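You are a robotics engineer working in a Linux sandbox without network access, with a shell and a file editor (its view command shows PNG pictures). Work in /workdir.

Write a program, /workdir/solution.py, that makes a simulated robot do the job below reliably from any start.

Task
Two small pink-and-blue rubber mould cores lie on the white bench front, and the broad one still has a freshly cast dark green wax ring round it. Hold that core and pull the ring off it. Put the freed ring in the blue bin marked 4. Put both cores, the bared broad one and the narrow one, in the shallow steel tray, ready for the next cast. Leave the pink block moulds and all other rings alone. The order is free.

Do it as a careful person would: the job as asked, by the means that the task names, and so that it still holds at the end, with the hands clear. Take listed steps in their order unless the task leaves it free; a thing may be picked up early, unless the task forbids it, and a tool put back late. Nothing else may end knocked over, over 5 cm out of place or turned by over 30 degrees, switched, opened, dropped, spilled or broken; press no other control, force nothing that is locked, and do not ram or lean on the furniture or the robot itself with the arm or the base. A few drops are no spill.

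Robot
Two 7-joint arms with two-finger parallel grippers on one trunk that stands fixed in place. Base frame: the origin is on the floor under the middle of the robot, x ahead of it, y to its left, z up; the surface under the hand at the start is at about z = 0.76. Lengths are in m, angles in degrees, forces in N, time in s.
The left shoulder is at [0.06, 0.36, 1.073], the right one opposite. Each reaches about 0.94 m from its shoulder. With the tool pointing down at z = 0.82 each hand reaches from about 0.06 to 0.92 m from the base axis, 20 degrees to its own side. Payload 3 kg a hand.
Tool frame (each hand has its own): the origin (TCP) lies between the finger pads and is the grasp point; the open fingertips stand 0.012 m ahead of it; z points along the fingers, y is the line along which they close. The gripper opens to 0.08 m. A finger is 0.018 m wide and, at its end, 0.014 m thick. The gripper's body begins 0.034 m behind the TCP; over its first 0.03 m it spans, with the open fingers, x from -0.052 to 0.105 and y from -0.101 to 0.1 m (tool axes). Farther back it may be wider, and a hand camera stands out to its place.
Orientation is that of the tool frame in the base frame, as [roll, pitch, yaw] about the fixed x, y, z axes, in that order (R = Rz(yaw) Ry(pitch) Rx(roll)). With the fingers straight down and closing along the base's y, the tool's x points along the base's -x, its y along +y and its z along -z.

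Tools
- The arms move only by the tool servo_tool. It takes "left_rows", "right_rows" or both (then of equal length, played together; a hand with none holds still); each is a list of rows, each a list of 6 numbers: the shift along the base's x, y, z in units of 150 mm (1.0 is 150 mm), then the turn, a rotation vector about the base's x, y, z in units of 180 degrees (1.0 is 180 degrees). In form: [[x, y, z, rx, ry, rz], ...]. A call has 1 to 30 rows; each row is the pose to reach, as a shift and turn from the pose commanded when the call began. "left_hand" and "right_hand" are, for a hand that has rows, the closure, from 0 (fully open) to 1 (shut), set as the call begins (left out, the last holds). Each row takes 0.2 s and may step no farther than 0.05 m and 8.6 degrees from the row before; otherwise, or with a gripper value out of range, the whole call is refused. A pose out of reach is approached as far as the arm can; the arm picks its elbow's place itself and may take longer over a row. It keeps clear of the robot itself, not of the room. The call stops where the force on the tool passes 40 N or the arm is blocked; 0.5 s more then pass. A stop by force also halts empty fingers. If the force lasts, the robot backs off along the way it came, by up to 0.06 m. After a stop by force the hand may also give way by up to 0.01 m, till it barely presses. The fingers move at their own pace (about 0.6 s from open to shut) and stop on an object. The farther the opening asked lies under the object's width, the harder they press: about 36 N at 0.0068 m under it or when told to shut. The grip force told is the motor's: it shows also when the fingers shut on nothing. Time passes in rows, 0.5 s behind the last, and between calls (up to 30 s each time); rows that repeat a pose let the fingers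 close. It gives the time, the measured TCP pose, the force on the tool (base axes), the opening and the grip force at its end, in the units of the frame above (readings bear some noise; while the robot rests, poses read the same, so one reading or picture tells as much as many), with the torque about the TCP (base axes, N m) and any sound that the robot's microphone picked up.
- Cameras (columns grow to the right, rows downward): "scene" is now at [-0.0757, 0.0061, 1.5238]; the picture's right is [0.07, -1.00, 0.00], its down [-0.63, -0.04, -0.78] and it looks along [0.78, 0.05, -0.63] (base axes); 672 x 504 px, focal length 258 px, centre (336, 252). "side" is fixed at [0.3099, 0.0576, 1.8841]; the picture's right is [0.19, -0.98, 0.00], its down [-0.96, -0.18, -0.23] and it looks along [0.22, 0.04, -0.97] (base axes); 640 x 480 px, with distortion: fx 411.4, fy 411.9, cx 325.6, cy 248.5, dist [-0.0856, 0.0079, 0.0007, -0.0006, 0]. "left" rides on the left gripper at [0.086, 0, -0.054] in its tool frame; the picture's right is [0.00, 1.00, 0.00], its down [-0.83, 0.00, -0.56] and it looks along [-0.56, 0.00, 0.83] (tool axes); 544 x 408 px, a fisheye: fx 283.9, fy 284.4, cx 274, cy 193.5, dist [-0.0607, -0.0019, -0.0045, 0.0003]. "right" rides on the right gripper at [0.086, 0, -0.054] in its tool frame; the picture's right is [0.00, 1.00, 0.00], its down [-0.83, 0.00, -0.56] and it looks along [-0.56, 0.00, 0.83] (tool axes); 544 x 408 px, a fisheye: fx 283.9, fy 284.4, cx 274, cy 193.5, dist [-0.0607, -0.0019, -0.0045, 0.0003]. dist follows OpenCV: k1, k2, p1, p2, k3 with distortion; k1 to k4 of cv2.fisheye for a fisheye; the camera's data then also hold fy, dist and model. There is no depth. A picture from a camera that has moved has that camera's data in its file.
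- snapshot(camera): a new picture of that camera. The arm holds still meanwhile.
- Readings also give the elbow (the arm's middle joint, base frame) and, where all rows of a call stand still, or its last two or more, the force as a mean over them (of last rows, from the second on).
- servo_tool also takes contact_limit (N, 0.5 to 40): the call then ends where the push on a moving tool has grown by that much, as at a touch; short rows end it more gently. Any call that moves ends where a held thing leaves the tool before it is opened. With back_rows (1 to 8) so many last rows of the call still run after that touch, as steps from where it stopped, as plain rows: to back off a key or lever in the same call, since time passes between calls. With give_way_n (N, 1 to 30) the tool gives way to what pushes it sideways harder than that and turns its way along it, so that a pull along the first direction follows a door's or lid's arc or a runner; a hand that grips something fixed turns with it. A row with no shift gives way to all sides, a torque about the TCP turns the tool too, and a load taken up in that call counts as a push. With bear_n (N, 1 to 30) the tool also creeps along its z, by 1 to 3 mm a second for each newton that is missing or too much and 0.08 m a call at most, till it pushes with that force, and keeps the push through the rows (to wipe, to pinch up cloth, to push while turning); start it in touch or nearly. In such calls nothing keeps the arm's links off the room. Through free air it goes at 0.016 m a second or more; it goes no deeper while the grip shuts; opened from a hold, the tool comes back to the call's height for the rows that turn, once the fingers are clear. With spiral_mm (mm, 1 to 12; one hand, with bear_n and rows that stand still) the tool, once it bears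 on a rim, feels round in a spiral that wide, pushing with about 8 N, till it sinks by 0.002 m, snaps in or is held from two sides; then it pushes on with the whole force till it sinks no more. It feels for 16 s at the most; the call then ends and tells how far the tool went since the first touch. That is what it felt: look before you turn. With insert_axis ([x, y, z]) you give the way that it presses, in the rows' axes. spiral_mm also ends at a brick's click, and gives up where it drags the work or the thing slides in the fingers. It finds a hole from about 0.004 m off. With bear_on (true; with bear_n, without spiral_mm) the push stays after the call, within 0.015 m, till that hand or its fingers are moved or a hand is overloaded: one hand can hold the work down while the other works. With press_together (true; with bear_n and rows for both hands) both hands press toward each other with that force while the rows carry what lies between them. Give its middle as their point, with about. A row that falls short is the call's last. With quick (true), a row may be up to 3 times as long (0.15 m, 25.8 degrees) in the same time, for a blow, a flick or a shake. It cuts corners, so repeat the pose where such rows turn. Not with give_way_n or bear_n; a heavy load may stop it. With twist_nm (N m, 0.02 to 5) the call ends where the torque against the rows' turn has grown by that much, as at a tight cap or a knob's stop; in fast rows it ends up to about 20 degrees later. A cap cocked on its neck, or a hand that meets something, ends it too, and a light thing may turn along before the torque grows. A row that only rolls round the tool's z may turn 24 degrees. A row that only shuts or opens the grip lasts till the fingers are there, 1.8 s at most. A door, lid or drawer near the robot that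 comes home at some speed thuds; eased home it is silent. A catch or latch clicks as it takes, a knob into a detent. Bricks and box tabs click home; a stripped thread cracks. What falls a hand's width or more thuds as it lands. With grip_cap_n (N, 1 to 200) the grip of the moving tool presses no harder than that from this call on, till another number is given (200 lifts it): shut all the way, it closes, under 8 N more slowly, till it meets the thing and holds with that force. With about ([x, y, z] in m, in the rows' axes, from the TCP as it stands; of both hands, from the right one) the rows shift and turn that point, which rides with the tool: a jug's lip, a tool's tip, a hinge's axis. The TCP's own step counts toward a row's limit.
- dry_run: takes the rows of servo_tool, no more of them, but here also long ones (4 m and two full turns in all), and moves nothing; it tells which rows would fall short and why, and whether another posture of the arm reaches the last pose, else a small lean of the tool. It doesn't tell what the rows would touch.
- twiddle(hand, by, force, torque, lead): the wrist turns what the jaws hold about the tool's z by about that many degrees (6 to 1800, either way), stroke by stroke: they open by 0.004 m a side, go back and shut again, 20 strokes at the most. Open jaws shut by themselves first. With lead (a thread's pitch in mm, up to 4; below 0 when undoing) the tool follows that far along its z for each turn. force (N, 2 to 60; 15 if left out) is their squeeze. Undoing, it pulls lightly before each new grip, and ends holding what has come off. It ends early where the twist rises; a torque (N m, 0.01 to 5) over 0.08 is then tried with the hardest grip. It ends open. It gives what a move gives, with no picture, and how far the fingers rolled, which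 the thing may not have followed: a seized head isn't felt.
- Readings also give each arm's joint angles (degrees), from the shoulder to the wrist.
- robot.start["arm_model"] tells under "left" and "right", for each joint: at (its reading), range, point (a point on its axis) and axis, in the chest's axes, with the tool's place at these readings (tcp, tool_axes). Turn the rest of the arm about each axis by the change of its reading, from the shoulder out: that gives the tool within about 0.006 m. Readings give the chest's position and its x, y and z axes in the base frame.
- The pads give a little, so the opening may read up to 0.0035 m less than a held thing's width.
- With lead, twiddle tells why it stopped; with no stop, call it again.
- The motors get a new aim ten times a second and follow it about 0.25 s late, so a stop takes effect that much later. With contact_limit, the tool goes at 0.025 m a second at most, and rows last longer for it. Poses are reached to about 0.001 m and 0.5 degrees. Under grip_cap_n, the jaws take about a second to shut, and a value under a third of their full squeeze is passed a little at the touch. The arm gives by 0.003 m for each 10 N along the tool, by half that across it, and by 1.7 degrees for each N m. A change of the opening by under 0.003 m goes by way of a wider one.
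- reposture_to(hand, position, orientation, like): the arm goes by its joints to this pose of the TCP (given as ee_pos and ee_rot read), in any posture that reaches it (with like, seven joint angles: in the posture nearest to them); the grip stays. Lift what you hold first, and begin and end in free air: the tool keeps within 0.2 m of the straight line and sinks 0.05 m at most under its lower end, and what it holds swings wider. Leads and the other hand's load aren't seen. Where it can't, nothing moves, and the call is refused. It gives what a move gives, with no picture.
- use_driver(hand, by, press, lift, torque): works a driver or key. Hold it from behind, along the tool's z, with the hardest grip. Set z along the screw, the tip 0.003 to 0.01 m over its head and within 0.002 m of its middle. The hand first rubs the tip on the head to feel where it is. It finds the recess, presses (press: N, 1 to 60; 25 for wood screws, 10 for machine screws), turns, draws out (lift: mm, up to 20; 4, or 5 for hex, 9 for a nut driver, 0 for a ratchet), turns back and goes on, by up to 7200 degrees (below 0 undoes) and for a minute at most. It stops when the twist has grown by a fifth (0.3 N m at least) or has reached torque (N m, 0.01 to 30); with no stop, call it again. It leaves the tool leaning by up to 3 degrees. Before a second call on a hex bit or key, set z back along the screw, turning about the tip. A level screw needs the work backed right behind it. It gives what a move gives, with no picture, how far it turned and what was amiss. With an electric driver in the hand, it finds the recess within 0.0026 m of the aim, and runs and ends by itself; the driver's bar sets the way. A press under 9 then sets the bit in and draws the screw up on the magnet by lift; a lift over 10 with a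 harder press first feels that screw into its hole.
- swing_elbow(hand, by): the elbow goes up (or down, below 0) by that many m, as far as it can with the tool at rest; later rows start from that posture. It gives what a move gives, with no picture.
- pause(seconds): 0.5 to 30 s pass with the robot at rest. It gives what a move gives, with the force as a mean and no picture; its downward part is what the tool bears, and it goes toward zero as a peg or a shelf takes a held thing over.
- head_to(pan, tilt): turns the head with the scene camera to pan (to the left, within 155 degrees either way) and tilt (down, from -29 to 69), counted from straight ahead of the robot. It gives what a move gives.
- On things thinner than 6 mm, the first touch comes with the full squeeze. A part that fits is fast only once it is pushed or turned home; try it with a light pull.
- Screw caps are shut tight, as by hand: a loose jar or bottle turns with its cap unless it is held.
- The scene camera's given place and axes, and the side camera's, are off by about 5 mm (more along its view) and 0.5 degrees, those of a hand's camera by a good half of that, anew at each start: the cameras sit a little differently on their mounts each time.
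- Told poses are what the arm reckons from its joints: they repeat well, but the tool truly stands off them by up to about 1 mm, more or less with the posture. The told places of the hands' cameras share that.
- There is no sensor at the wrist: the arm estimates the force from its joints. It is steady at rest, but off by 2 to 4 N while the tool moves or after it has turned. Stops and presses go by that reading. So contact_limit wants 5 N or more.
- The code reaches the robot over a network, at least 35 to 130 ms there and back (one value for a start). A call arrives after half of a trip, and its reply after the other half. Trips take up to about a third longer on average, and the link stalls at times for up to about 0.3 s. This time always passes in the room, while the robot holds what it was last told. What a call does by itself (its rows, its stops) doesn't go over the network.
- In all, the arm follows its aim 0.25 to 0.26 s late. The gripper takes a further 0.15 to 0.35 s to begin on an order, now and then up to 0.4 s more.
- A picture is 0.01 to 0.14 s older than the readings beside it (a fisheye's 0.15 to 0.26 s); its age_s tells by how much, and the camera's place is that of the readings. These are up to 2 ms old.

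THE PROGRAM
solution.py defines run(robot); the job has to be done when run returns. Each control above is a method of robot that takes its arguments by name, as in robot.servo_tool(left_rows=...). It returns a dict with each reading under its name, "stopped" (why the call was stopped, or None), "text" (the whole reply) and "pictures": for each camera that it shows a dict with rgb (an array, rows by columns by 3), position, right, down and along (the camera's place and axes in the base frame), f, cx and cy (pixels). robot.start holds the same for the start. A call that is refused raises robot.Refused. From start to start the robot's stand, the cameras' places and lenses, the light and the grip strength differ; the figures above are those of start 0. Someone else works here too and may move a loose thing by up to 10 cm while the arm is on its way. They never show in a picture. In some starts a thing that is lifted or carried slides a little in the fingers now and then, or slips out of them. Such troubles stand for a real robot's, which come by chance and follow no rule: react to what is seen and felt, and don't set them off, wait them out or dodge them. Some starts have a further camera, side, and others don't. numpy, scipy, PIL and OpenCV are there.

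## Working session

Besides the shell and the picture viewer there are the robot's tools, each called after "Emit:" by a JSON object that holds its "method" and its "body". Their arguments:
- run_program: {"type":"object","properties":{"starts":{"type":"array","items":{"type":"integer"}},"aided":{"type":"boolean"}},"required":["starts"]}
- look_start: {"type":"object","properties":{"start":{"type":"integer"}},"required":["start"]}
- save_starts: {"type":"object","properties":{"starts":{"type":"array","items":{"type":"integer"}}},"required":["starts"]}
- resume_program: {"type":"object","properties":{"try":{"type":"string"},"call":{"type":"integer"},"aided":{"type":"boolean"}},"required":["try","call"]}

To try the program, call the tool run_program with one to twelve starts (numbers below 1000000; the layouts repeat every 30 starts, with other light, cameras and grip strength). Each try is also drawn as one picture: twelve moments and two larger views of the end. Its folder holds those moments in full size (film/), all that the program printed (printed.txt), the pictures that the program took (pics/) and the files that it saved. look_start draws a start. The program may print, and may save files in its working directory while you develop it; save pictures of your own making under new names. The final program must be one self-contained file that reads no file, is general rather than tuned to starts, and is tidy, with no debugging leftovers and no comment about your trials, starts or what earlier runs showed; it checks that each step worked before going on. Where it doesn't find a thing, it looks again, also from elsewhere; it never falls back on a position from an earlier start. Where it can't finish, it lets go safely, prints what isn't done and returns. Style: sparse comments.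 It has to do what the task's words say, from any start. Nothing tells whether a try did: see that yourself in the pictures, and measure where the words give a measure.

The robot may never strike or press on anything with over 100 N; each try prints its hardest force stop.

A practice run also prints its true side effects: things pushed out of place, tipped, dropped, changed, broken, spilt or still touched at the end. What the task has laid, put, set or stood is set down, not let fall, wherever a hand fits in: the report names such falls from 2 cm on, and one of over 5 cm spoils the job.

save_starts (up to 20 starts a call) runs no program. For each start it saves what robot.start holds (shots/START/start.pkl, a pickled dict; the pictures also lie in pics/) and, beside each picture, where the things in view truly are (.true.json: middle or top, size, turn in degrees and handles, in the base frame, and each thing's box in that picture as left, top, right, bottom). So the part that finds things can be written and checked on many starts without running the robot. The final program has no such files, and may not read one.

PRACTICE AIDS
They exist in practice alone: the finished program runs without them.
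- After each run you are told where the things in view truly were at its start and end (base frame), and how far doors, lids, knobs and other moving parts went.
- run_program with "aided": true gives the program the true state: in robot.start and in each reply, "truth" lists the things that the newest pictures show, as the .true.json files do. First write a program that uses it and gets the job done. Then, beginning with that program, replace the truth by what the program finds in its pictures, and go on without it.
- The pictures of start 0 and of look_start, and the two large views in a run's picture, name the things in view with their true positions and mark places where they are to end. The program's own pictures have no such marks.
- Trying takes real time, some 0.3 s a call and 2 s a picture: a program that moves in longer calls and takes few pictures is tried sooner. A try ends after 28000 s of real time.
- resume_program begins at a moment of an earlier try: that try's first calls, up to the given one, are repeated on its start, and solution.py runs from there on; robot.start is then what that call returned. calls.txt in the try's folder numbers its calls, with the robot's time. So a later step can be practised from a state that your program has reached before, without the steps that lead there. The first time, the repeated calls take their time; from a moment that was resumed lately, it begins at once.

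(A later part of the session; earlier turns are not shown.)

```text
truly, at the end (base frame, m): broad mould core middle [0.378, 0.248, 0.769], turned -179.0 degrees; freshly cast wax ring middle [0.708, -0.004, 0.868], turned -177.0 degrees; parts bin marked four top [0.781, -0.008, 0.864], turned -100.0 degrees; steel ring tray top [0.39, 0.22, 0.763], turned -90.0 degrees; narrow mould core middle [0.391, 0.199, 0.769], turned -90.0 degrees; emergency stop middle [0.605, -0.437, 1.057], slid to 0.0 (shut 0.0, open 0.007); power switch middle [0.595, -0.428, 0.964], turned to 90.0 degrees (shut 0.0, open 90.0); heat key middle [0.647, -0.39, 0.989], slid to -0.0 (shut 0.0, open 0.002); zero key middle [0.643, -0.387, 0.963], slid to -0.0 (shut 0.0, open 0.002); work card middle [0.445, 0.486, 0.76], its own corners [[0.434, 0.576, 0.76], [0.364, 0.445, 0.761], [0.457, 0.396, 0.76], [0.526, 0.527, 0.76]], 100% lying open; sample case lid middle [0.374, 0.655, 0.789], turned to -0.0 degrees (shut 0.0, open 105.0); fan key middle [0.667, -0.368, 0.989], slid to -0.0 (shut 0.0, open 0.002); time minus key middle [0.662, -0.365, 0.963], slid to -0.0 (shut 0.0, open 0.002); sample case middle [0.375, 0.655, 0.773], turned -90.0 degrees; wax ring middle [0.519, 0.576, 0.776], turned -87.0 degrees; ring mould middle [0.507, 0.575, 0.77], turned -87.0 degrees
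truly, parts that move: start key slides from 0 (shut) to 2 (open) mm: -0 at the start, -0 to -0 on the way, -0 at the end; stop key slides from 0 (shut) to 2 (open) mm: -0 at the start, -0 to -0 on the way, -0 at the end; temp plus key slides from 0 (shut) to 2 (open) mm: -0 at the start, -0 to -0 on the way, -0 at the end; back key slides from 0 (shut) to 2 (open) mm: -0 at the start, -0 to -0 on the way, -0 at the end; temp minus key slides from 0 (shut) to 2 (open) mm: -0 at the start, -0 to -0 on the way, -0 at the end; fan key slides from 0 (shut) to 2 (open) mm: -0 at the start, -0 to -0 on the way, -0 at the end; time plus key slides from 0 (shut) to 2 (open) mm: -0 at the start, -0 to -0 on the way, -0 at the end; first program key slides from 0 (shut) to 2 (open) mm: -0 at the start, -0 to -0 on the way, -0 at the end
Done.

start 2046: the program ran to its end; ended at 212 s after 141 calls; force stops 0; side effects: none; picture: runs/022_start2046/film.png
truly, at the start (base frame, m): broad mould core middle [0.448, -0.092, 0.769], turned 22.0 degrees; freshly cast wax ring middle [0.452, -0.076, 0.772], turned 22.0 degrees; parts bin marked four top [0.83, -0.108, 0.864], turned -100.0 degrees; steel ring tray top [0.44, 0.12, 0.763], turned -90.0 degrees; narrow mould core middle [0.512, -0.174, 0.766], turned -79.0 degrees; emergency stop middle [0.655, -0.537, 1.057], slid to 0.0 (shut 0.0, open 0.007); heat key middle [0.697, -0.49, 0.989], slid to -0.0 (shut 0.0, open 0.002); fan key middle [0.717, -0.468, 0.989], slid to -0.0 (shut 0.0, open 0.002); back key middle [0.736, -0.447, 0.989], slid to -0.0 (shut 0.0, open 0.002); power switch middle [0.645, -0.528, 0.964], turned to 90.0 degrees (shut 0.0, open 90.0); zero key middle [0.693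, -0.487, 0.963], slid to -0.0 (shut 0.0, open 0.002); stop key middle [0.756, -0.425, 0.989], slid to -0.0 (shut 0.0, open 0.002); time minus key middle [0.712, -0.465, 0.963], slid to -0.0 (shut 0.0, open 0.002); time plus key middle [0.732, -0.443, 0.963], slid to -0.0 (shut 0.0, open 0.002); start key middle [0.776, -0.403, 0.989], slid to -0.0 (shut 0.0, open 0.002); temp minus key middle [0.752, -0.421, 0.963], slid to -0.0 (shut 0.0, open 0.002)
truly, at the end (base frame, m): broad mould core middle [0.449, 0.14, 0.769], turned 179.0 degrees; freshly cast wax ring middle [0.761, -0.105, 0.868], turned -175.0 degrees; parts bin marked four top [0.831, -0.108, 0.864], turned -100.0 degrees; steel ring tray top [0.44, 0.12, 0.763], turned -90.0 degrees; narrow mould core middle [0.441, 0.092, 0.769], turned -90.0 degrees; emergency stop middle [0.655, -0.537, 1.057], slid to 0.0 (shut 0.0, open 0.007); sample case lid middle [0.424, 0.555, 0.789], turned to -0.0 degrees (shut 0.0, open 105.0); power switch middle [0.645, -0.528, 0.964], turned to 90.0 degrees (shut 0.0, open 90.0); sample case middle [0.425, 0.555, 0.773], turned -90.0 degrees; heat key middle [0.697, -0.49, 0.989], slid to -0.0 (shut 0.0, open 0.002); zero key middle [0.693, -0.487, 0.963], slid to -0.0 (shut 0.0, open 0.002); work card middle [0.495, 0.386, 0.76], its own corners [[0.484, 0.476, 0.76], [0.414, 0.345, 0.761], [0.507, 0.296, 0.76], [0.576, 0.427, 0.76]], 100% lying open; wax ring middle [0.569, 0.476, 0.776], turned -87.0 degrees; talc pouch middle [0.474, -0.296, 0.778]; ring mould middle [0.557, 0.475, 0.77], turned -87.0 degrees; mould top middle [0.545, 0.533, 0.769], turned -79.0 degrees
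truly, parts that move: emergency stop slides from 0 (shut) to 7 (open) mm: 0 at the start, 0 to 0 on the way, 0 at the end; heat key slides from 0 (shut) to 2 (open) mm: -0 at the start, -0 to -0 on the way, -0 at the end; fan key slides from 0 (shut) to 2 (open) mm: -0 at the start, -0 to -0 on the way, -0 at the end; back key slides from 0 (shut) to 2 (open) mm: -0 at the start, -0 to -0 on the way, -0 at the end; power switch turns from 0 (shut) to 90 (open) degrees: 90 at the start, 90 to 90 on the way, 90 at the end; zero key slides from 0 (shut) to 2 (open) mm: -0 at the start, -0 to -0 on the way, -0 at the end; stop key slides from 0 (shut) to 2 (open) mm: -0 at the start, -0 to -0 on the way, -0 at the end; time minus key slides from 0 (shut) to 2 (open) mm: -0 at the start, -0 to -0 on the way, -0 at the end
Done.

start 2047: the program ran to its end; ended at 211 s after 147 calls; force stops 0; side effects: none; picture: runs/022_start2047/film.png
truly, at the start (base frame, m): broad mould core middle [0.498, -0.042, 0.769], turned 22.0 degrees; freshly cast wax ring middle [0.502, -0.026, 0.772], turned 22.0 degrees; parts bin marked four top [0.88, -0.058, 0.864], turned -100.0 degrees; steel ring tray top [0.49, 0.17, 0.763], turned -90.0 degrees; narrow mould core middle [0.562, -0.124, 0.766], turned -79.0 degrees; emergency stop middle [0.705, -0.487, 1.057], slid to 0.0 (shut 0.0, open 0.007); fan key middle [0.767, -0.418, 0.989], slid to -0.0 (shut 0.0, open 0.002); heat key middle [0.747, -0.44, 0.989], slid to -0.0 (shut 0.0, open 0.002); back key middle [0.786, -0.397, 0.989], slid to -0.0 (shut 0.0, open 0.002); stop key middle [0.806, -0.375, 0.989], slid to -0.0 (shut 0.0, open 0.002); start key middle [0.826, -0.353, 0.989], slid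 to -0.0 (shut 0.0, open 0.002); time minus key middle [0.762, -0.415, 0.963], slid to -0.0 (shut 0.0, open 0.002); zero key middle [0.743, -0.437, 0.963], slid to -0.0 (shut 0.0, open 0.002); time plus key middle [0.782, -0.393, 0.963], slid to -0.0 (shut 0.0, open 0.002); power switch middle [0.695, -0.478, 0.964], turned to 90.0 degrees (shut 0.0, open 90.0); temp minus key middle [0.802, -0.371, 0.963], slid to -0.0 (shut 0.0, open 0.002)
truly, at the end (base frame, m): broad mould core middle [0.499, 0.192, 0.769], turned -177.0 degrees; freshly cast wax ring middle [0.808, -0.056, 0.868], turned -176.0 degrees; parts bin marked four top [0.88, -0.058, 0.864], turned -100.0 degrees; steel ring tray top [0.49, 0.17, 0.763], turned -90.0 degrees; narrow mould core middle [0.491, 0.143, 0.769], turned -90.0 degrees; sample case lid middle [0.474, 0.605, 0.789], turned to -0.0 degrees (shut 0.0, open 105.0); emergency stop middle [0.705, -0.487, 1.057], slid to 0.0 (shut 0.0, open 0.007); sample case middle [0.475, 0.605, 0.773], turned -90.0 degrees; power switch middle [0.695, -0.478, 0.964], turned to 90.0 degrees (shut 0.0, open 90.0); work card middle [0.545, 0.436, 0.76], its own corners [[0.534, 0.526, 0.76], [0.464, 0.395, 0.761], [0.557, 0.346, 0.76], [0.626, 0.477, 0.76]], 100% lying open; wax ring middle [0.619, 0.526, 0.776], turned -87.0 degrees; ring mould middle [0.607, 0.525, 0.77], turned -87.0 degrees; heat key middle [0.747, -0.44, 0.989], slid to -0.0 (shut 0.0, open 0.002); zero key middle [0.743, -0.437, 0.963], slid to -0.0 (shut 0.0, open 0.002); mould top middle [0.595, 0.583, 0.769], turned -79.0 degrees; talc pouch middle [0.524, -0.246, 0.778]
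truly, parts that move: emergency stop slides from 0 (shut) to 7 (open) mm: 0 at the start, 0 to 0 on the way, 0 at the end; fan key slides from 0 (shut) to 2 (open) mm: -0 at the start, -0 to -0 on the way, -0 at the end; heat key slides from 0 (shut) to 2 (open) mm: -0 at the start, -0 to -0 on the way, -0 at the end; back key slides from 0 (shut) to 2 (open) mm: -0 at the start, -0 to -0 on the way, -0 at the end; stop key slides from 0 (shut) to 2 (open) mm: -0 at the start, -0 to -0 on the way, -0 at the end; start key slides from 0 (shut) to 2 (open) mm: -0 at the start, -0 to -0 on the way, -0 at the end; time minus key slides from 0 (shut) to 2 (open) mm: -0 at the start, -0 to -0 on the way, -0 at the end; zero key slides from 0 (shut) to 2 (open) mm: -0 at the start, -0 to -0 on the way, -0 at the end
Done.

start 2048: the program ran to its end; ended at 214 s after 142 calls; force stops 0; side effects: none; picture: runs/022_start2048/film.png
truly, at the start (base frame, m): broad mould core middle [0.448, 0.008, 0.769], turned 22.0 degrees; freshly cast wax ring middle [0.452, 0.024, 0.772], turned 22.0 degrees; parts bin marked four top [0.83, -0.008, 0.864], turned -100.0 degrees; steel ring tray top [0.44, 0.22, 0.763], turned -90.0 degrees; narrow mould core middle [0.512, -0.074, 0.766], turned -79.0 degrees; emergency stop middle [0.655, -0.437, 1.057], slid to 0.0 (shut 0.0, open 0.007); stop key middle [0.756, -0.325, 0.989], slid to -0.0 (shut 0.0, open 0.002); start key middle [0.776, -0.303, 0.989], slid to -0.0 (shut 0.0, open 0.002); back key middle [0.736, -0.347, 0.989], slid to -0.0 (shut 0.0, open 0.002); fan key middle [0.717, -0.368, 0.989], slid to -0.0 (shut 0.0, open 0.002); heat key middle [0.697, -0.39, 0.989], slid to -0.0 (shut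 0.0, open 0.002); temp minus key middle [0.752, -0.321, 0.963], slid to -0.0 (shut 0.0, open 0.002); temp plus key middle [0.771, -0.299, 0.963], slid to -0.0 (shut 0.0, open 0.002); time plus key middle [0.732, -0.343, 0.963], slid to -0.0 (shut 0.0, open 0.002); time minus key middle [0.712, -0.365, 0.963], slid to -0.0 (shut 0.0, open 0.002); zero key middle [0.693, -0.387, 0.963], slid to -0.0 (shut 0.0, open 0.002)
truly, at the end (base frame, m): broad mould core middle [0.439, 0.243, 0.769], turned 180.0 degrees; freshly cast wax ring middle [0.759, -0.005, 0.868], turned -174.0 degrees; parts bin marked four top [0.83, -0.008, 0.864], turned -100.0 degrees; steel ring tray top [0.44, 0.22, 0.763], turned -90.0 degrees; narrow mould core middle [0.444, 0.194, 0.769], turned -91.0 degrees; emergency stop middle [0.655, -0.437, 1.057], slid to 0.0 (shut 0.0, open 0.007); power switch middle [0.645, -0.428, 0.964], turned to 90.0 degrees (shut 0.0, open 90.0); sample case lid middle [0.424, 0.655, 0.789], turned to -0.0 degrees (shut 0.0, open 105.0); work card middle [0.495, 0.486, 0.76], its own corners [[0.484, 0.576, 0.76], [0.414, 0.445, 0.761], [0.507, 0.396, 0.76], [0.576, 0.527, 0.76]], 100% lying open; sample case middle [0.425, 0.655, 0.773], turned -90.0 degrees; heat key middle [0.697, -0.39, 0.989], slid to -0.0 (shut 0.0, open 0.002); zero key middle [0.693, -0.387, 0.963], slid to -0.0 (shut 0.0, open 0.002); wax ring middle [0.569, 0.576, 0.776], turned -87.0 degrees; ring mould middle [0.557, 0.575, 0.77], turned -87.0 degrees; fan key middle [0.717, -0.368, 0.989], slid to -0.0 (shut 0.0, open 0.002); time minus key middle [0.712, -0.365, 0.963], slid to -0.0 (shut 0.0, open 0.002)
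truly, parts that move: emergency stop slides from 0 (shut) to 7 (open) mm: 0 at the start, 0 to 0 on the way, 0 at the end; stop key slides from 0 (shut) to 2 (open) mm: -0 at the start, -0 to -0 on the way, -0 at the end; start key slides from 0 (shut) to 2 (open) mm: -0 at the start, -0 to -0 on the way, -0 at the end; back key slides from 0 (shut) to 2 (open) mm: -0 at the start, -0 to -0 on the way, -0 at the end; fan key slides from 0 (shut) to 2 (open) mm: -0 at the start, -0 to -0 on the way, -0 at the end; heat key slides from 0 (shut) to 2 (open) mm: -0 at the start, -0 to -0 on the way, -0 at the end; temp minus key slides from 0 (shut) to 2 (open) mm: -0 at the start, -0 to -0 on the way, -0 at the end; temp plus key slides from 0 (shut) to 2 (open) mm: -0 at the start, -0 to -0 on the way, -0 at the end
Done.

start 2049: the program ran to its end; ended at 214 s after 142 calls; force stops 0; side effects: none; picture: runs/022_start2049/film.png
truly, at the start (base frame, m): broad mould core middle [0.448, -0.042, 0.769], turned 22.0 degrees; freshly cast wax ring middle [0.452, -0.026, 0.772], turned 22.0 degrees; parts bin marked four top [0.83, -0.059, 0.864], turned -100.0 degrees; steel ring tray top [0.44, 0.17, 0.763], turned -90.0 degrees; narrow mould core middle [0.512, -0.124, 0.766], turned -79.0 degrees; emergency stop middle [0.655, -0.487, 1.057], slid to 0.0 (shut 0.0, open 0.007); back key middle [0.736, -0.397, 0.989], slid to -0.0 (shut 0.0, open 0.002); stop key middle [0.756, -0.375, 0.989], slid to -0.0 (shut 0.0, open 0.002); fan key middle [0.716, -0.419, 0.989], slid to -0.0 (shut 0.0, open 0.002); start key middle [0.776, -0.353, 0.989], slid to -0.0 (shut 0.0, open 0.002); heat key middle [0.697, -0.441, 0.989], slid to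 -0.0 (shut 0.0, open 0.002); time plus key middle [0.732, -0.393, 0.963], slid to -0.0 (shut 0.0, open 0.002); temp minus key middle [0.752, -0.371, 0.963], slid to -0.0 (shut 0.0, open 0.002); time minus key middle [0.712, -0.415, 0.963], slid to -0.0 (shut 0.0, open 0.002); temp plus key middle [0.771, -0.349, 0.963], slid to -0.0 (shut 0.0, open 0.002); zero key middle [0.692, -0.437, 0.963], slid to -0.0 (shut 0.0, open 0.002)
truly, at the end (base frame, m): broad mould core middle [0.449, 0.194, 0.769], turned 180.0 degrees; freshly cast wax ring middle [0.758, -0.055, 0.868], turned -177.0 degrees; parts bin marked four top [0.83, -0.059, 0.864], turned -100.0 degrees; steel ring tray top [0.44, 0.17, 0.763], turned -90.0 degrees; narrow mould core middle [0.441, 0.143, 0.769], turned -91.0 degrees; emergency stop middle [0.655, -0.487, 1.057], slid to 0.0 (shut 0.0, open 0.007); power switch middle [0.645, -0.478, 0.964], turned to 90.0 degrees (shut 0.0, open 90.0); sample case lid middle [0.424, 0.605, 0.789], turned to -0.0 degrees (shut 0.0, open 105.0); sample case middle [0.425, 0.605, 0.773], turned -90.0 degrees; work card middle [0.495, 0.436, 0.76], its own corners [[0.484, 0.526, 0.76], [0.414, 0.395, 0.761], [0.507, 0.346, 0.76], [0.577, 0.476, 0.76]], 100% lying open; heat key middle [0.697, -0.441, 0.989], slid to -0.0 (shut 0.0, open 0.002); zero key middle [0.692, -0.437, 0.963], slid to -0.0 (shut 0.0, open 0.002); wax ring middle [0.569, 0.525, 0.776], turned -87.0 degrees; ring mould middle [0.558, 0.525, 0.77], turned -87.0 degrees; fan key middle [0.716, -0.419, 0.989], slid to -0.0 (shut 0.0, open 0.002); mould top middle [0.545, 0.583, 0.769], turned -79.0 degrees
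truly, parts that move: emergency stop slides from 0 (shut) to 7 (open) mm: 0 at the start, 0 to 0 on the way, 0 at the end; back key slides from 0 (shut) to 2 (open) mm: -0 at the start, -0 to -0 on the way, -0 at the end; stop key slides from 0 (shut) to 2 (open) mm: -0 at the start, -0 to -0 on the way, -0 at the end; fan key slides from 0 (shut) to 2 (open) mm: -0 at the start, -0 to -0 on the way, -0 at the end; start key slides from 0 (shut) to 2 (open) mm: -0 at the start, -0 to -0 on the way, -0 at the end; heat key slides from 0 (shut) to 2 (open) mm: -0 at the start, -0 to -0 on the way, -0 at the end; time plus key slides from 0 (shut) to 2 (open) mm: -0 at the start, -0 to -0 on the way, -0 at the end; temp minus key slides from 0 (shut) to 2 (open) mm: -0 at the start, -0 to -0 on the way, -0 at the end
Done.

start 2050: the program ran to its end; ended at 207 s after 142 calls; force stops 0; side effects: none; picture: runs/022_start2050/film.png
truly, at the start (base frame, m): broad mould core middle [0.398, 0.008, 0.769], turned 22.0 degrees; freshly cast wax ring middle [0.402, 0.024, 0.772], turned 22.0 degrees; parts bin marked four top [0.78, -0.008, 0.864], turned -100.0 degrees; steel ring tray top [0.39, 0.22, 0.763], turned -90.0 degrees; narrow mould core middle [0.462, -0.074, 0.766], turned -79.0 degrees; stop key middle [0.706, -0.325, 0.989], slid to -0.0 (shut 0.0, open 0.002); start key middle [0.726, -0.303, 0.989], slid to -0.0 (shut 0.0, open 0.002); back key middle [0.686, -0.347, 0.989], slid to -0.0 (shut 0.0, open 0.002); fan key middle [0.667, -0.368, 0.989], slid to -0.0 (shut 0.0, open 0.002); emergency stop middle [0.605, -0.437, 1.057], slid to 0.0 (shut 0.0, open 0.007); temp minus key middle [0.702, -0.321, 0.963], slid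 to -0.0 (shut 0.0, open 0.002); temp plus key middle [0.721, -0.299, 0.963], slid to -0.0 (shut 0.0, open 0.002); heat key middle [0.647, -0.39, 0.989], slid to -0.0 (shut 0.0, open 0.002); time plus key middle [0.682, -0.343, 0.963], slid to -0.0 (shut 0.0, open 0.002); time minus key middle [0.662, -0.365, 0.963], slid to -0.0 (shut 0.0, open 0.002); zero key middle [0.643, -0.387, 0.963], slid to -0.0 (shut 0.0, open 0.002)
truly, at the end (base frame, m): broad mould core middle [0.379, 0.242, 0.769], turned 178.0 degrees; freshly cast wax ring middle [0.709, 0.002, 0.868], turned -174.0 degrees; parts bin marked four top [0.78, -0.008, 0.864], turned -100.0 degrees; steel ring tray top [0.39, 0.22, 0.763], turned -90.0 degrees; narrow mould core middle [0.392, 0.197, 0.769], turned -90.0 degrees; emergency stop middle [0.605, -0.437, 1.057], slid to 0.0 (shut 0.0, open 0.007); power switch middle [0.595, -0.428, 0.964], turned to 90.0 degrees (shut 0.0, open 90.0); heat key middle [0.647, -0.39, 0.989], slid to -0.0 (shut 0.0, open 0.002); zero key middle [0.643, -0.387, 0.963], slid to -0.0 (shut 0.0, open 0.002); work card middle [0.445, 0.486, 0.76], its own corners [[0.434, 0.576, 0.76], [0.364, 0.445, 0.761], [0.457, 0.396, 0.76], [0.526, 0.527, 0.76]], 100% lying open; sample case lid middle [0.374, 0.655, 0.789], turned to -0.0 degrees (shut 0.0, open 105.0); fan key middle [0.667, -0.368, 0.989], slid to -0.0 (shut 0.0, open 0.002); time minus key middle [0.662, -0.365, 0.963], slid to -0.0 (shut 0.0, open 0.002); sample case middle [0.375, 0.655, 0.773], turned -90.0 degrees; wax ring middle [0.519, 0.576, 0.776], turned -87.0 degrees; ring mould middle [0.507, 0.575, 0.77], turned -87.0 degrees
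truly, parts that move: stop key slides from 0 (shut) to 2 (open) mm: -0 at the start, -0 to -0 on the way, -0 at the end; start key slides from 0 (shut) to 2 (open) mm: -0 at the start, -0 to -0 on the way, -0 at the end; back key slides from 0 (shut) to 2 (open) mm: -0 at the start, -0 to -0 on the way, -0 at the end; fan key slides from 0 (shut) to 2 (open) mm: -0 at the start, -0 to -0 on the way, -0 at the end; emergency stop slides from 0 (shut) to 7 (open) mm: 0 at the start, 0 to 0 on the way, 0 at the end; temp minus key slides from 0 (shut) to 2 (open) mm: -0 at the start, -0 to -0 on the way, -0 at the end; temp plus key slides from 0 (shut) to 2 (open) mm: -0 at the start, -0 to -0 on the way, -0 at the end; heat key slides from 0 (shut) to 2 (open) mm: -0 at the start, -0 to -0 on the way, -0 at the end
Done.

start 2051: the program ran to its end; ended at 213 s after 141 calls; force stops 0; side effects: none; picture: runs/022_start2051/film.png
truly, at the start (base frame, m): broad mould core middle [0.448, -0.092, 0.769], turned 22.0 degrees; freshly cast wax ring middle [0.452, -0.076, 0.772], turned 22.0 degrees; parts bin marked four top [0.83, -0.108, 0.864], turned -100.0 degrees; steel ring tray top [0.44, 0.12, 0.763], turned -90.0 degrees; narrow mould core middle [0.512, -0.174, 0.766], turned -79.0 degrees; emergency stop middle [0.655, -0.537, 1.057], slid to 0.0 (shut 0.0, open 0.007); wax ring middle [0.823, 0.178, 0.896], turned -16.0 degrees; wax ring middle [0.796, 0.215, 0.885], turned -114.0 degrees; wax ring middle [0.828, 0.172, 0.89], turned -160.0 degrees; wax ring middle [0.822, 0.196, 0.896], turned 173.0 degrees; wax ring middle [0.815, 0.185, 0.881], turned -137.0 degrees; wax ring middle [0.817, 0.175, 0.883], turned 163.0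 degrees; wax ring middle [0.816, 0.154, 0.874], turned -95.0 degrees; wax ring middle [0.819, 0.207, 0.88], turned 97.0 degrees; heat key middle [0.697, -0.49, 0.989], slid to -0.0 (shut 0.0, open 0.002); fan key middle [0.717, -0.468, 0.989], slid to -0.0 (shut 0.0, open 0.002)
truly, at the end (base frame, m): broad mould core middle [0.449, 0.146, 0.769], turned -179.0 degrees; freshly cast wax ring middle [0.761, -0.101, 0.868], turned -177.0 degrees; parts bin marked four top [0.83, -0.108, 0.864], turned -100.0 degrees; steel ring tray top [0.44, 0.12, 0.763], turned -90.0 degrees; narrow mould core middle [0.44, 0.093, 0.769], turned -91.0 degrees; emergency stop middle [0.655, -0.537, 1.057], slid to 0.0 (shut 0.0, open 0.007); sample case lid middle [0.424, 0.555, 0.789], turned to -0.0 degrees (shut 0.0, open 105.0); power switch middle [0.645, -0.528, 0.964], turned to 90.0 degrees (shut 0.0, open 90.0); sample case middle [0.425, 0.555, 0.773], turned -90.0 degrees; heat key middle [0.697, -0.49, 0.989], slid to -0.0 (shut 0.0, open 0.002); zero key middle [0.693, -0.487, 0.963], slid to -0.0 (shut 0.0, open 0.002); work card middle [0.495, 0.386, 0.76], its own corners [[0.484, 0.476, 0.76], [0.414, 0.345, 0.761], [0.507, 0.296, 0.76], [0.576, 0.427, 0.76]], 100% lying open; wax ring middle [0.569, 0.476, 0.776], turned -87.0 degrees; talc pouch middle [0.474, -0.296, 0.778]; ring mould middle [0.557, 0.475, 0.77], turned -87.0 degrees; mould top middle [0.545, 0.533, 0.769], turned -79.0 degrees
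truly, parts that move: emergency stop slides from 0 (shut) to 7 (open) mm: 0 at the start, 0 to 0 on the way, 0 at the end; heat key slides from 0 (shut) to 2 (open) mm: -0 at the start, -0 to -0 on the way, -0 at the end; fan key slides from 0 (shut) to 2 (open) mm: -0 at the start, -0 to -0 on the way, -0 at the end; power switch turns from 0 (shut) to 90 (open) degrees: 90 at the start, 90 to 90 on the way, 90 at the end; zero key slides from 0 (shut) to 2 (open) mm: -0 at the start, -0 to -0 on the way, -0 at the end; shallow bench drawer slides from 0 (shut) to 155 (open) mm: 0 at the start, 0 to 0 on the way, 0 at the end; sample case lid turns from 0 (shut) to 105 (open) degrees: -0 at the start, -0 to -0 on the way, -0 at the end
Done.

start 2052: the program ran to its end; ended at 206 s after 141 calls; force stops 0; side effects: none; picture: runs/022_start2052/film.png
truly, at the start (base frame, m): broad mould core middle [0.498, -0.042, 0.769], turned 22.0 degrees; freshly cast wax ring middle [0.502, -0.026, 0.772], turned 22.0 degrees; parts bin marked four top [0.88, -0.059, 0.864], turned -100.0 degrees; steel ring tray top [0.49, 0.17, 0.763], turned -90.0 degrees; narrow mould core middle [0.562, -0.124, 0.766], turned -79.0 degrees; emergency stop middle [0.705, -0.487, 1.057], slid to 0.0 (shut 0.0, open 0.007); back key middle [0.786, -0.397, 0.989], slid to -0.0 (shut 0.0, open 0.002); fan key middle [0.766, -0.419, 0.989], slid to -0.0 (shut 0.0, open 0.002); stop key middle [0.806, -0.375, 0.989], slid to -0.0 (shut 0.0, open 0.002); heat key middle [0.747, -0.441, 0.989], slid to -0.0 (shut 0.0, open 0.002); start key middle [0.826, -0.353, 0.989], slid to -0.0 (shut 0.0, open 0.002); time plus key middle [0.782, -0.393, 0.963], slid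 to -0.0 (shut 0.0, open 0.002); time minus key middle [0.762, -0.415, 0.963], slid to -0.0 (shut 0.0, open 0.002); temp minus key middle [0.802, -0.371, 0.963], slid to -0.0 (shut 0.0, open 0.002); zero key middle [0.742, -0.437, 0.963], slid to -0.0 (shut 0.0, open 0.002); temp plus key middle [0.821, -0.349, 0.963], slid to -0.0 (shut 0.0, open 0.002)
truly, at the end (base frame, m): broad mould core middle [0.499, 0.196, 0.769], turned 179.0 degrees; freshly cast wax ring middle [0.81, -0.054, 0.868], turned -177.0 degrees; parts bin marked four top [0.88, -0.059, 0.864], turned -100.0 degrees; steel ring tray top [0.49, 0.17, 0.763], turned -90.0 degrees; narrow mould core middle [0.491, 0.148, 0.769], turned -91.0 degrees; sample case lid middle [0.474, 0.605, 0.789], turned to -0.0 degrees (shut 0.0, open 105.0); emergency stop middle [0.705, -0.487, 1.057], slid to 0.0 (shut 0.0, open 0.007); sample case middle [0.475, 0.605, 0.773], turned -90.0 degrees; power switch middle [0.695, -0.478, 0.964], turned to 90.0 degrees (shut 0.0, open 90.0); work card middle [0.545, 0.436, 0.76], its own corners [[0.534, 0.526, 0.76], [0.464, 0.395, 0.761], [0.557, 0.346, 0.76], [0.627, 0.476, 0.76]], 100% lying open; wax ring middle [0.619, 0.525, 0.776], turned -87.0 degrees; ring mould middle [0.608, 0.525, 0.77], turned -87.0 degrees; heat key middle [0.747, -0.441, 0.989], slid to -0.0 (shut 0.0, open 0.002); zero key middle [0.742, -0.437, 0.963], slid to -0.0 (shut 0.0, open 0.002); mould top middle [0.595, 0.583, 0.769], turned -79.0 degrees; talc pouch middle [0.524, -0.246, 0.778]
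truly, parts that move: emergency stop slides from 0 (shut) to 7 (open) mm: 0 at the start, 0 to 0 on the way, 0 at the end; back key slides from 0 (shut) to 2 (open) mm: -0 at the start, -0 to -0 on the way, -0 at the end; fan key slides from 0 (shut) to 2 (open) mm: -0 at the start, -0 to -0 on the way, -0 at the end; stop key slides from 0 (shut) to 2 (open) mm: -0 at the start, -0 to -0 on the way, -0 at the end; heat key slides from 0 (shut) to 2 (open) mm: -0 at the start, -0 to -0 on the way, -0 at the end; start key slides from 0 (shut) to 2 (open) mm: -0 at the start, -0 to -0 on the way, -0 at the end; time plus key slides from 0 (shut) to 2 (open) mm: -0 at the start, -0 to -0 on the way, -0 at the end; time minus key slides from 0 (shut) to 2 (open) mm: -0 at the start, -0 to -0 on the way, -0 at the end
Done.

start 2053: the program ran to its end; ended at 211 s after 141 calls; force stops 0; side effects: none; picture: runs/022_start2053/film.png
truly, at the start (base frame, m): broad mould core middle [0.448, 0.008, 0.769], turned 22.0 degrees; freshly cast wax ring middle [0.452, 0.024, 0.772], turned 22.0 degrees; parts bin marked four top [0.83, -0.008, 0.864], turned -100.0 degrees; steel ring tray top [0.44, 0.22, 0.763], turned -90.0 degrees; narrow mould core middle [0.512, -0.074, 0.766], turned -79.0 degrees; emergency stop middle [0.655, -0.437, 1.057], slid to 0.0 (shut 0.0, open 0.007); fan key middle [0.717, -0.368, 0.989], slid to -0.0 (shut 0.0, open 0.002); back key middle [0.736, -0.347, 0.989], slid to -0.0 (shut 0.0, open 0.002); heat key middle [0.697, -0.39, 0.989], slid to -0.0 (shut 0.0, open 0.002); stop key middle [0.756, -0.325, 0.989], slid to -0.0 (shut 0.0, open 0.002); start key middle [0.776, -0.303, 0.989], slid to -0.0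 (shut 0.0, open 0.002); time minus key middle [0.712, -0.365, 0.963], slid to -0.0 (shut 0.0, open 0.002); time plus key middle [0.732, -0.343, 0.963], slid to -0.0 (shut 0.0, open 0.002); zero key middle [0.693, -0.387, 0.963], slid to -0.0 (shut 0.0, open 0.002); temp minus key middle [0.752, -0.321, 0.963], slid to -0.0 (shut 0.0, open 0.002); power switch middle [0.645, -0.428, 0.964], turned to 90.0 degrees (shut 0.0, open 90.0)
truly, at the end (base frame, m): broad mould core middle [0.429, 0.243, 0.769], turned -178.0 degrees; freshly cast wax ring middle [0.76, -0.005, 0.868], turned -176.0 degrees; parts bin marked four top [0.831, -0.008, 0.864], turned -100.0 degrees; steel ring tray top [0.44, 0.22, 0.763], turned -90.0 degrees; narrow mould core middle [0.442, 0.197, 0.769], turned -90.0 degrees; emergency stop middle [0.655, -0.437, 1.057], slid to 0.0 (shut 0.0, open 0.007); power switch middle [0.645, -0.428, 0.964], turned to 90.0 degrees (shut 0.0, open 90.0); sample case lid middle [0.424, 0.655, 0.789], turned to -0.0 degrees (shut 0.0, open 105.0); work card middle [0.495, 0.486, 0.76], its own corners [[0.484, 0.576, 0.76], [0.414, 0.445, 0.761], [0.507, 0.396, 0.76], [0.576, 0.527, 0.76]], 100% lying open; sample case middle [0.425, 0.655, 0.773], turned -90.0 degrees; heat key middle [0.697, -0.39, 0.989], slid to -0.0 (shut 0.0, open 0.002); zero key middle [0.693, -0.387, 0.963], slid to -0.0 (shut 0.0, open 0.002); wax ring middle [0.569, 0.576, 0.776], turned -87.0 degrees; ring mould middle [0.557, 0.575, 0.77], turned -87.0 degrees; fan key middle [0.717, -0.368, 0.989], slid to -0.0 (shut 0.0, open 0.002); time minus key middle [0.712, -0.365, 0.963], slid to -0.0 (shut 0.0, open 0.002)
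truly, parts that move: emergency stop slides from 0 (shut) to 7 (open) mm: 0 at the start, 0 to 0 on the way, 0 at the end; fan key slides from 0 (shut) to 2 (open) mm: -0 at the start, -0 to -0 on the way, -0 at the end; back key slides from 0 (shut) to 2 (open) mm: -0 at the start, -0 to -0 on the way, -0 at the end; heat key slides from 0 (shut) to 2 (open) mm: -0 at the start, -0 to -0 on the way, -0 at the end; stop key slides from 0 (shut) to 2 (open) mm: -0 at the start, -0 to -0 on the way, -0 at the end; start key slides from 0 (shut) to 2 (open) mm: -0 at the start, -0 to -0 on the way, -0 at the end; time minus key slides from 0 (shut) to 2 (open) mm: -0 at the start, -0 to -0 on the way, -0 at the end; time plus key slides from 0 (shut) to 2 (open) mm: -0 at the start, -0 to -0 on the way, -0 at the end
Done.
```

View /workdir/runs/022_start2050/film.png

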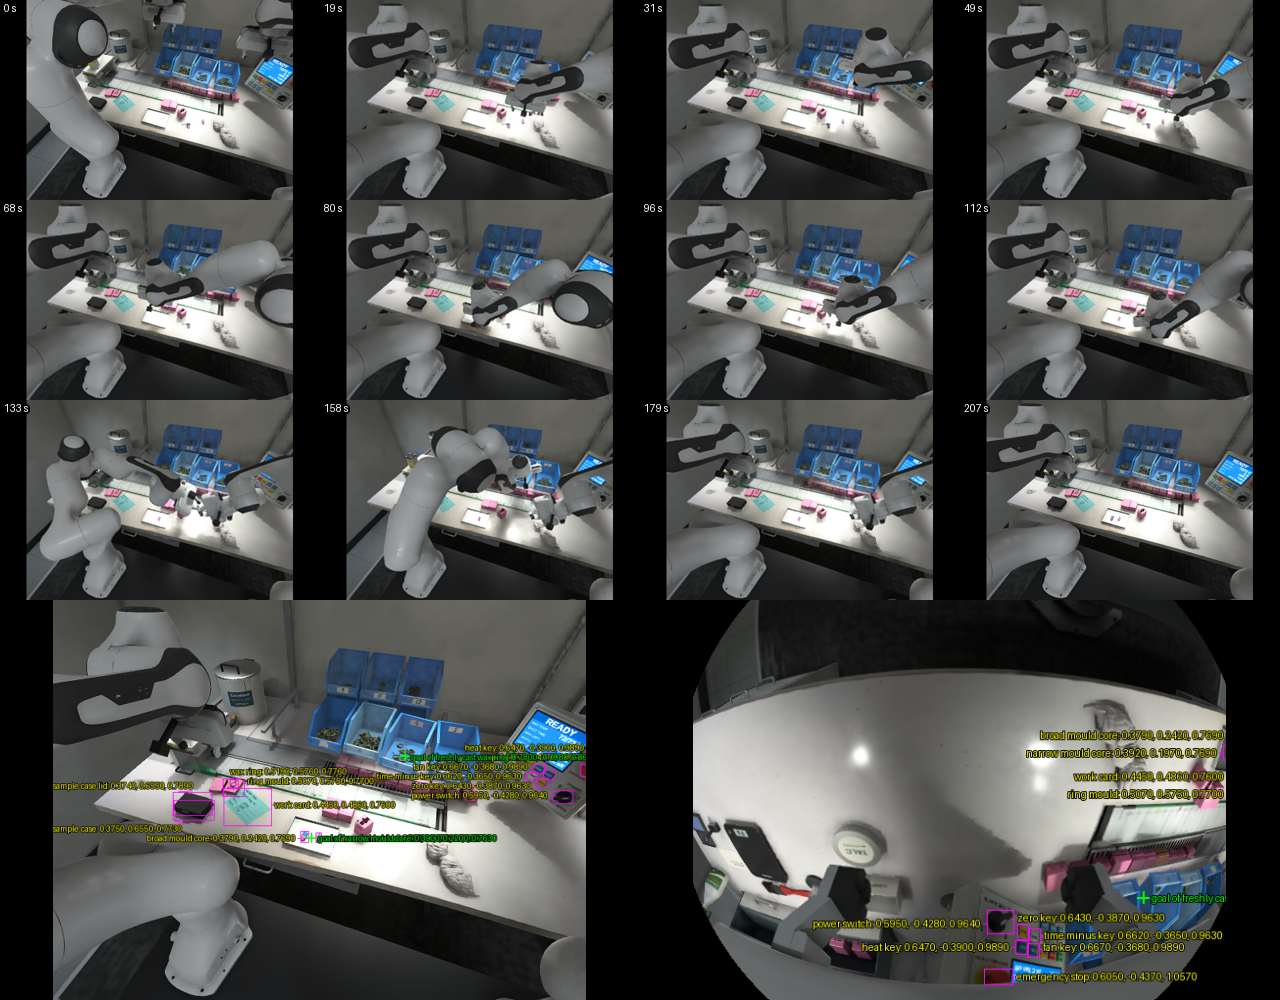

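Emit:
{"method": "run_program", "body": {"starts": [314159,271828,161803,577215,662607,141421,866025,70711,999331,55554,408246,823547]}}

```text
start 314159: the program ran to its end; ended at 205 s after 141 calls; force stops 0; side effects: none; picture: runs/023_start314159/film.png
truly, at the start (base frame, m): broad mould core middle [0.448, -0.042, 0.769], turned 22.0 degrees; freshly cast wax ring middle [0.452, -0.026, 0.772], turned 22.0 degrees; parts bin marked four top [0.83, -0.059, 0.864], turned -100.0 degrees; steel ring tray top [0.44, 0.17, 0.763], turned -90.0 degrees; narrow mould core middle [0.512, -0.124, 0.766], turned -79.0 degrees; emergency stop middle [0.655, -0.487, 1.057], slid to 0.0 (shut 0.0, open 0.007); mould top middle [0.567, 0.138, 0.786], turned -91.0 degrees; heat key middle [0.697, -0.441, 0.989], slid to -0.0 (shut 0.0, open 0.002); fan key middle [0.716, -0.419, 0.989], slid to -0.0 (shut 0.0, open 0.002); mould top middle [0.565, 0.085, 0.789], turned -91.0 degrees; back key middle [0.736, -0.397, 0.989], slid to -0.0 (shut 0.0, open 0.002); ring mould middle [0.567, 0.138, 0.77], turned -91.0 degrees; steel ring tray middle [0.44, 0.17, 0.768], turned -90.0 degrees; stop key middle [0.756, -0.375, 0.989], slid to -0.0 (shut 0.0, open 0.002); power switch middle [0.645, -0.478, 0.964], turned to 90.0 degrees (shut 0.0, open 90.0); zero key middle [0.692, -0.437, 0.963], slid to -0.0 (shut 0.0, open 0.002)
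truly, at the end (base frame, m): broad mould core middle [0.45, 0.193, 0.769], turned 180.0 degrees; freshly cast wax ring middle [0.761, -0.056, 0.868], turned -176.0 degrees; parts bin marked four top [0.83, -0.059, 0.864], turned -100.0 degrees; steel ring tray top [0.44, 0.17, 0.763], turned -90.0 degrees; narrow mould core middle [0.444, 0.143, 0.769], turned -90.0 degrees; emergency stop middle [0.655, -0.487, 1.057], slid to 0.0 (shut 0.0, open 0.007); power switch middle [0.645, -0.478, 0.964], turned to 90.0 degrees (shut 0.0, open 90.0); sample case lid middle [0.424, 0.605, 0.789], turned to -0.0 degrees (shut 0.0, open 105.0); sample case middle [0.425, 0.605, 0.773], turned -90.0 degrees; work card middle [0.495, 0.436, 0.76], its own corners [[0.484, 0.526, 0.76], [0.414, 0.395, 0.761], [0.507, 0.346, 0.76], [0.577, 0.476, 0.76]], 100% lying open; heat key middle [0.697, -0.441, 0.989], slid to -0.0 (shut 0.0, open 0.002); zero key middle [0.692, -0.437, 0.963], slid to -0.0 (shut 0.0, open 0.002); wax ring middle [0.569, 0.525, 0.776], turned -87.0 degrees; ring mould middle [0.558, 0.525, 0.77], turned -87.0 degrees; fan key middle [0.716, -0.419, 0.989], slid to -0.0 (shut 0.0, open 0.002); mould top middle [0.545, 0.583, 0.769], turned -79.0 degrees
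truly, parts that move: emergency stop slides from 0 (shut) to 7 (open) mm: 0 at the start, 0 to 0 on the way, 0 at the end; heat key slides from 0 (shut) to 2 (open) mm: -0 at the start, -0 to -0 on the way, -0 at the end; fan key slides from 0 (shut) to 2 (open) mm: -0 at the start, -0 to -0 on the way, -0 at the end; back key slides from 0 (shut) to 2 (open) mm: -0 at the start, -0 to -0 on the way, -0 at the end; stop key slides from 0 (shut) to 2 (open) mm: -0 at the start, -0 to -0 on the way, -0 at the end; power switch turns from 0 (shut) to 90 (open) degrees: 90 at the start, 90 to 90 on the way, 90 at the end; zero key slides from 0 (shut) to 2 (open) mm: -0 at the start, -0 to -0 on the way, -0 at the end; time minus key slides from 0 (shut) to 2 (open) mm: -0 at the start, -0 to -0 on the way, -0 at the end
Done.

start 271828: the program ran to its end; ended at 208 s after 141 calls; force stops 0; side effects: none; picture: runs/023_start271828/film.png
truly, at the start (base frame, m): broad mould core middle [0.448, -0.042, 0.769], turned 22.0 degrees; freshly cast wax ring middle [0.452, -0.026, 0.772], turned 22.0 degrees; parts bin marked four top [0.83, -0.058, 0.864], turned -100.0 degrees; steel ring tray top [0.44, 0.17, 0.763], turned -90.0 degrees; narrow mould core middle [0.512, -0.124, 0.766], turned -79.0 degrees; emergency stop middle [0.655, -0.487, 1.057], slid to 0.0 (shut 0.0, open 0.007); wax ring middle [0.823, 0.228, 0.896], turned -16.0 degrees; fan key middle [0.717, -0.418, 0.989], slid to -0.0 (shut 0.0, open 0.002); back key middle [0.736, -0.397, 0.989], slid to -0.0 (shut 0.0, open 0.002); heat key middle [0.697, -0.44, 0.989], slid to -0.0 (shut 0.0, open 0.002); wax ring middle [0.796, 0.265, 0.885], turned -114.0 degrees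; stop key middle [0.756, -0.375, 0.989], slid to -0.0 (shut 0.0, open 0.002); wax ring middle [0.828, 0.222, 0.89], turned -160.0 degrees; wax ring middle [0.816, 0.204, 0.874], turned -95.0 degrees; wax ring middle [0.815, 0.235, 0.881], turned -137.0 degrees; wax ring middle [0.822, 0.246, 0.896], turned 173.0 degrees
truly, at the end (base frame, m): broad mould core middle [0.451, 0.195, 0.769], turned 179.0 degrees; freshly cast wax ring middle [0.762, -0.054, 0.868], turned -177.0 degrees; parts bin marked four top [0.831, -0.058, 0.864], turned -100.0 degrees; steel ring tray top [0.44, 0.17, 0.763], turned -90.0 degrees; narrow mould core middle [0.444, 0.145, 0.769], turned -90.0 degrees; emergency stop middle [0.655, -0.487, 1.057], slid to 0.0 (shut 0.0, open 0.007); power switch middle [0.645, -0.478, 0.964], turned to 90.0 degrees (shut 0.0, open 90.0); sample case lid middle [0.424, 0.605, 0.789], turned to -0.0 degrees (shut 0.0, open 105.0); sample case middle [0.425, 0.605, 0.773], turned -90.0 degrees; work card middle [0.495, 0.436, 0.76], its own corners [[0.484, 0.526, 0.76], [0.414, 0.395, 0.761], [0.507, 0.346, 0.76], [0.576, 0.477, 0.76]], 100% lying open; heat key middle [0.697, -0.44, 0.989], slid to -0.0 (shut 0.0, open 0.002); zero key middle [0.693, -0.437, 0.963], slid to -0.0 (shut 0.0, open 0.002); wax ring middle [0.569, 0.526, 0.776], turned -87.0 degrees; ring mould middle [0.557, 0.525, 0.77], turned -87.0 degrees; fan key middle [0.717, -0.418, 0.989], slid to -0.0 (shut 0.0, open 0.002); mould top middle [0.545, 0.583, 0.769], turned -79.0 degrees
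truly, parts that move: emergency stop slides from 0 (shut) to 7 (open) mm: 0 at the start, 0 to 0 on the way, 0 at the end; fan key slides from 0 (shut) to 2 (open) mm: -0 at the start, -0 to -0 on the way, -0 at the end; back key slides from 0 (shut) to 2 (open) mm: -0 at the start, -0 to -0 on the way, -0 at the end; heat key slides from 0 (shut) to 2 (open) mm: -0 at the start, -0 to -0 on the way, -0 at the end; stop key slides from 0 (shut) to 2 (open) mm: -0 at the start, -0 to -0 on the way, -0 at the end; power switch turns from 0 (shut) to 90 (open) degrees: 90 at the start, 90 to 90 on the way, 90 at the end; zero key slides from 0 (shut) to 2 (open) mm: -0 at the start, -0 to -0 on the way, -0 at the end; time minus key slides from 0 (shut) to 2 (open) mm: -0 at the start, -0 to -0 on the way, -0 at the end
Done.

start 161803: the program ran to its end; ended at 210 s after 144 calls; force stops 0; side effects: none; picture: runs/023_start161803/film.png
truly, at the start (base frame, m): broad mould core middle [0.448, 0.008, 0.769], turned 22.0 degrees; freshly cast wax ring middle [0.452, 0.024, 0.772], turned 22.0 degrees; parts bin marked four top [0.83, -0.009, 0.864], turned -100.0 degrees; steel ring tray top [0.44, 0.22, 0.763], turned -90.0 degrees; narrow mould core middle [0.512, -0.074, 0.766], turned -79.0 degrees; emergency stop middle [0.655, -0.437, 1.057], slid to 0.0 (shut 0.0, open 0.007); fan key middle [0.716, -0.369, 0.989], slid to -0.0 (shut 0.0, open 0.002); heat key middle [0.697, -0.391, 0.989], slid to -0.0 (shut 0.0, open 0.002); back key middle [0.736, -0.347, 0.989], slid to -0.0 (shut 0.0, open 0.002); stop key middle [0.756, -0.325, 0.989], slid to -0.0 (shut 0.0, open 0.002); start key middle [0.776, -0.303, 0.989], slid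 to -0.0 (shut 0.0, open 0.002); time minus key middle [0.712, -0.365, 0.963], slid to -0.0 (shut 0.0, open 0.002); zero key middle [0.692, -0.387, 0.963], slid to -0.0 (shut 0.0, open 0.002); time plus key middle [0.732, -0.343, 0.963], slid to -0.0 (shut 0.0, open 0.002); power switch middle [0.645, -0.428, 0.964], turned to 90.0 degrees (shut 0.0, open 90.0); temp minus key middle [0.752, -0.321, 0.963], slid to -0.0 (shut 0.0, open 0.002)
truly, at the end (base frame, m): broad mould core middle [0.45, 0.254, 0.769], turned -179.0 degrees; freshly cast wax ring middle [0.76, -0.004, 0.868], turned -179.0 degrees; parts bin marked four top [0.83, -0.009, 0.864], turned -100.0 degrees; steel ring tray top [0.44, 0.22, 0.763], turned -90.0 degrees; narrow mould core middle [0.441, 0.199, 0.769], turned -91.0 degrees; emergency stop middle [0.655, -0.437, 1.057], slid to 0.0 (shut 0.0, open 0.007); power switch middle [0.645, -0.428, 0.964], turned to 90.0 degrees (shut 0.0, open 90.0); sample case lid middle [0.424, 0.655, 0.789], turned to -0.0 degrees (shut 0.0, open 105.0); work card middle [0.495, 0.486, 0.76], its own corners [[0.484, 0.576, 0.76], [0.414, 0.445, 0.761], [0.507, 0.396, 0.76], [0.577, 0.526, 0.76]], 100% lying open; sample case middle [0.425, 0.655, 0.773], turned -90.0 degrees; heat key middle [0.697, -0.391, 0.989], slid to -0.0 (shut 0.0, open 0.002); zero key middle [0.692, -0.387, 0.963], slid to -0.0 (shut 0.0, open 0.002); wax ring middle [0.569, 0.575, 0.776], turned -87.0 degrees; ring mould middle [0.558, 0.575, 0.77], turned -87.0 degrees; fan key middle [0.716, -0.369, 0.989], slid to -0.0 (shut 0.0, open 0.002); time minus key middle [0.712, -0.365, 0.963], slid to -0.0 (shut 0.0, open 0.002)
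truly, parts that move: emergency stop slides from 0 (shut) to 7 (open) mm: 0 at the start, 0 to 0 on the way, 0 at the end; fan key slides from 0 (shut) to 2 (open) mm: -0 at the start, -0 to -0 on the way, -0 at the end; heat key slides from 0 (shut) to 2 (open) mm: -0 at the start, -0 to -0 on the way, -0 at the end; back key slides from 0 (shut) to 2 (open) mm: -0 at the start, -0 to -0 on the way, -0 at the end; stop key slides from 0 (shut) to 2 (open) mm: -0 at the start, -0 to -0 on the way, -0 at the end; start key slides from 0 (shut) to 2 (open) mm: -0 at the start, -0 to -0 on the way, -0 at the end; time minus key slides from 0 (shut) to 2 (open) mm: -0 at the start, -0 to -0 on the way, -0 at the end; zero key slides from 0 (shut) to 2 (open) mm: -0 at the start, -0 to -0 on the way, -0 at the end
Done.

start 577215: the program ran to its end; ended at 213 s after 142 calls; force stops 0; side effects: none; picture: runs/023_start577215/film.png
truly, at the start (base frame, m): broad mould core middle [0.398, 0.008, 0.769], turned 22.0 degrees; freshly cast wax ring middle [0.402, 0.024, 0.772], turned 22.0 degrees; parts bin marked four top [0.78, -0.009, 0.864], turned -100.0 degrees; steel ring tray top [0.39, 0.22, 0.763], turned -90.0 degrees; narrow mould core middle [0.462, -0.074, 0.766], turned -79.0 degrees; emergency stop middle [0.605, -0.437, 1.057], slid to 0.0 (shut 0.0, open 0.007); wax ring middle [0.773, 0.278, 0.896], turned -16.0 degrees; wax ring middle [0.778, 0.272, 0.89], turned -160.0 degrees; wax ring middle [0.772, 0.296, 0.896], turned 173.0 degrees; wax ring middle [0.746, 0.315, 0.885], turned -114.0 degrees; wax ring middle [0.765, 0.285, 0.881], turned -137.0 degrees; wax ring middle [0.767, 0.274, 0.883], turned 163.0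 degrees; wax ring middle [0.766, 0.254, 0.874], turned -95.0 degrees; back key middle [0.686, -0.347, 0.989], slid to -0.0 (shut 0.0, open 0.002); stop key middle [0.706, -0.325, 0.989], slid to -0.0 (shut 0.0, open 0.002); fan key middle [0.666, -0.369, 0.989], slid to -0.0 (shut 0.0, open 0.002)
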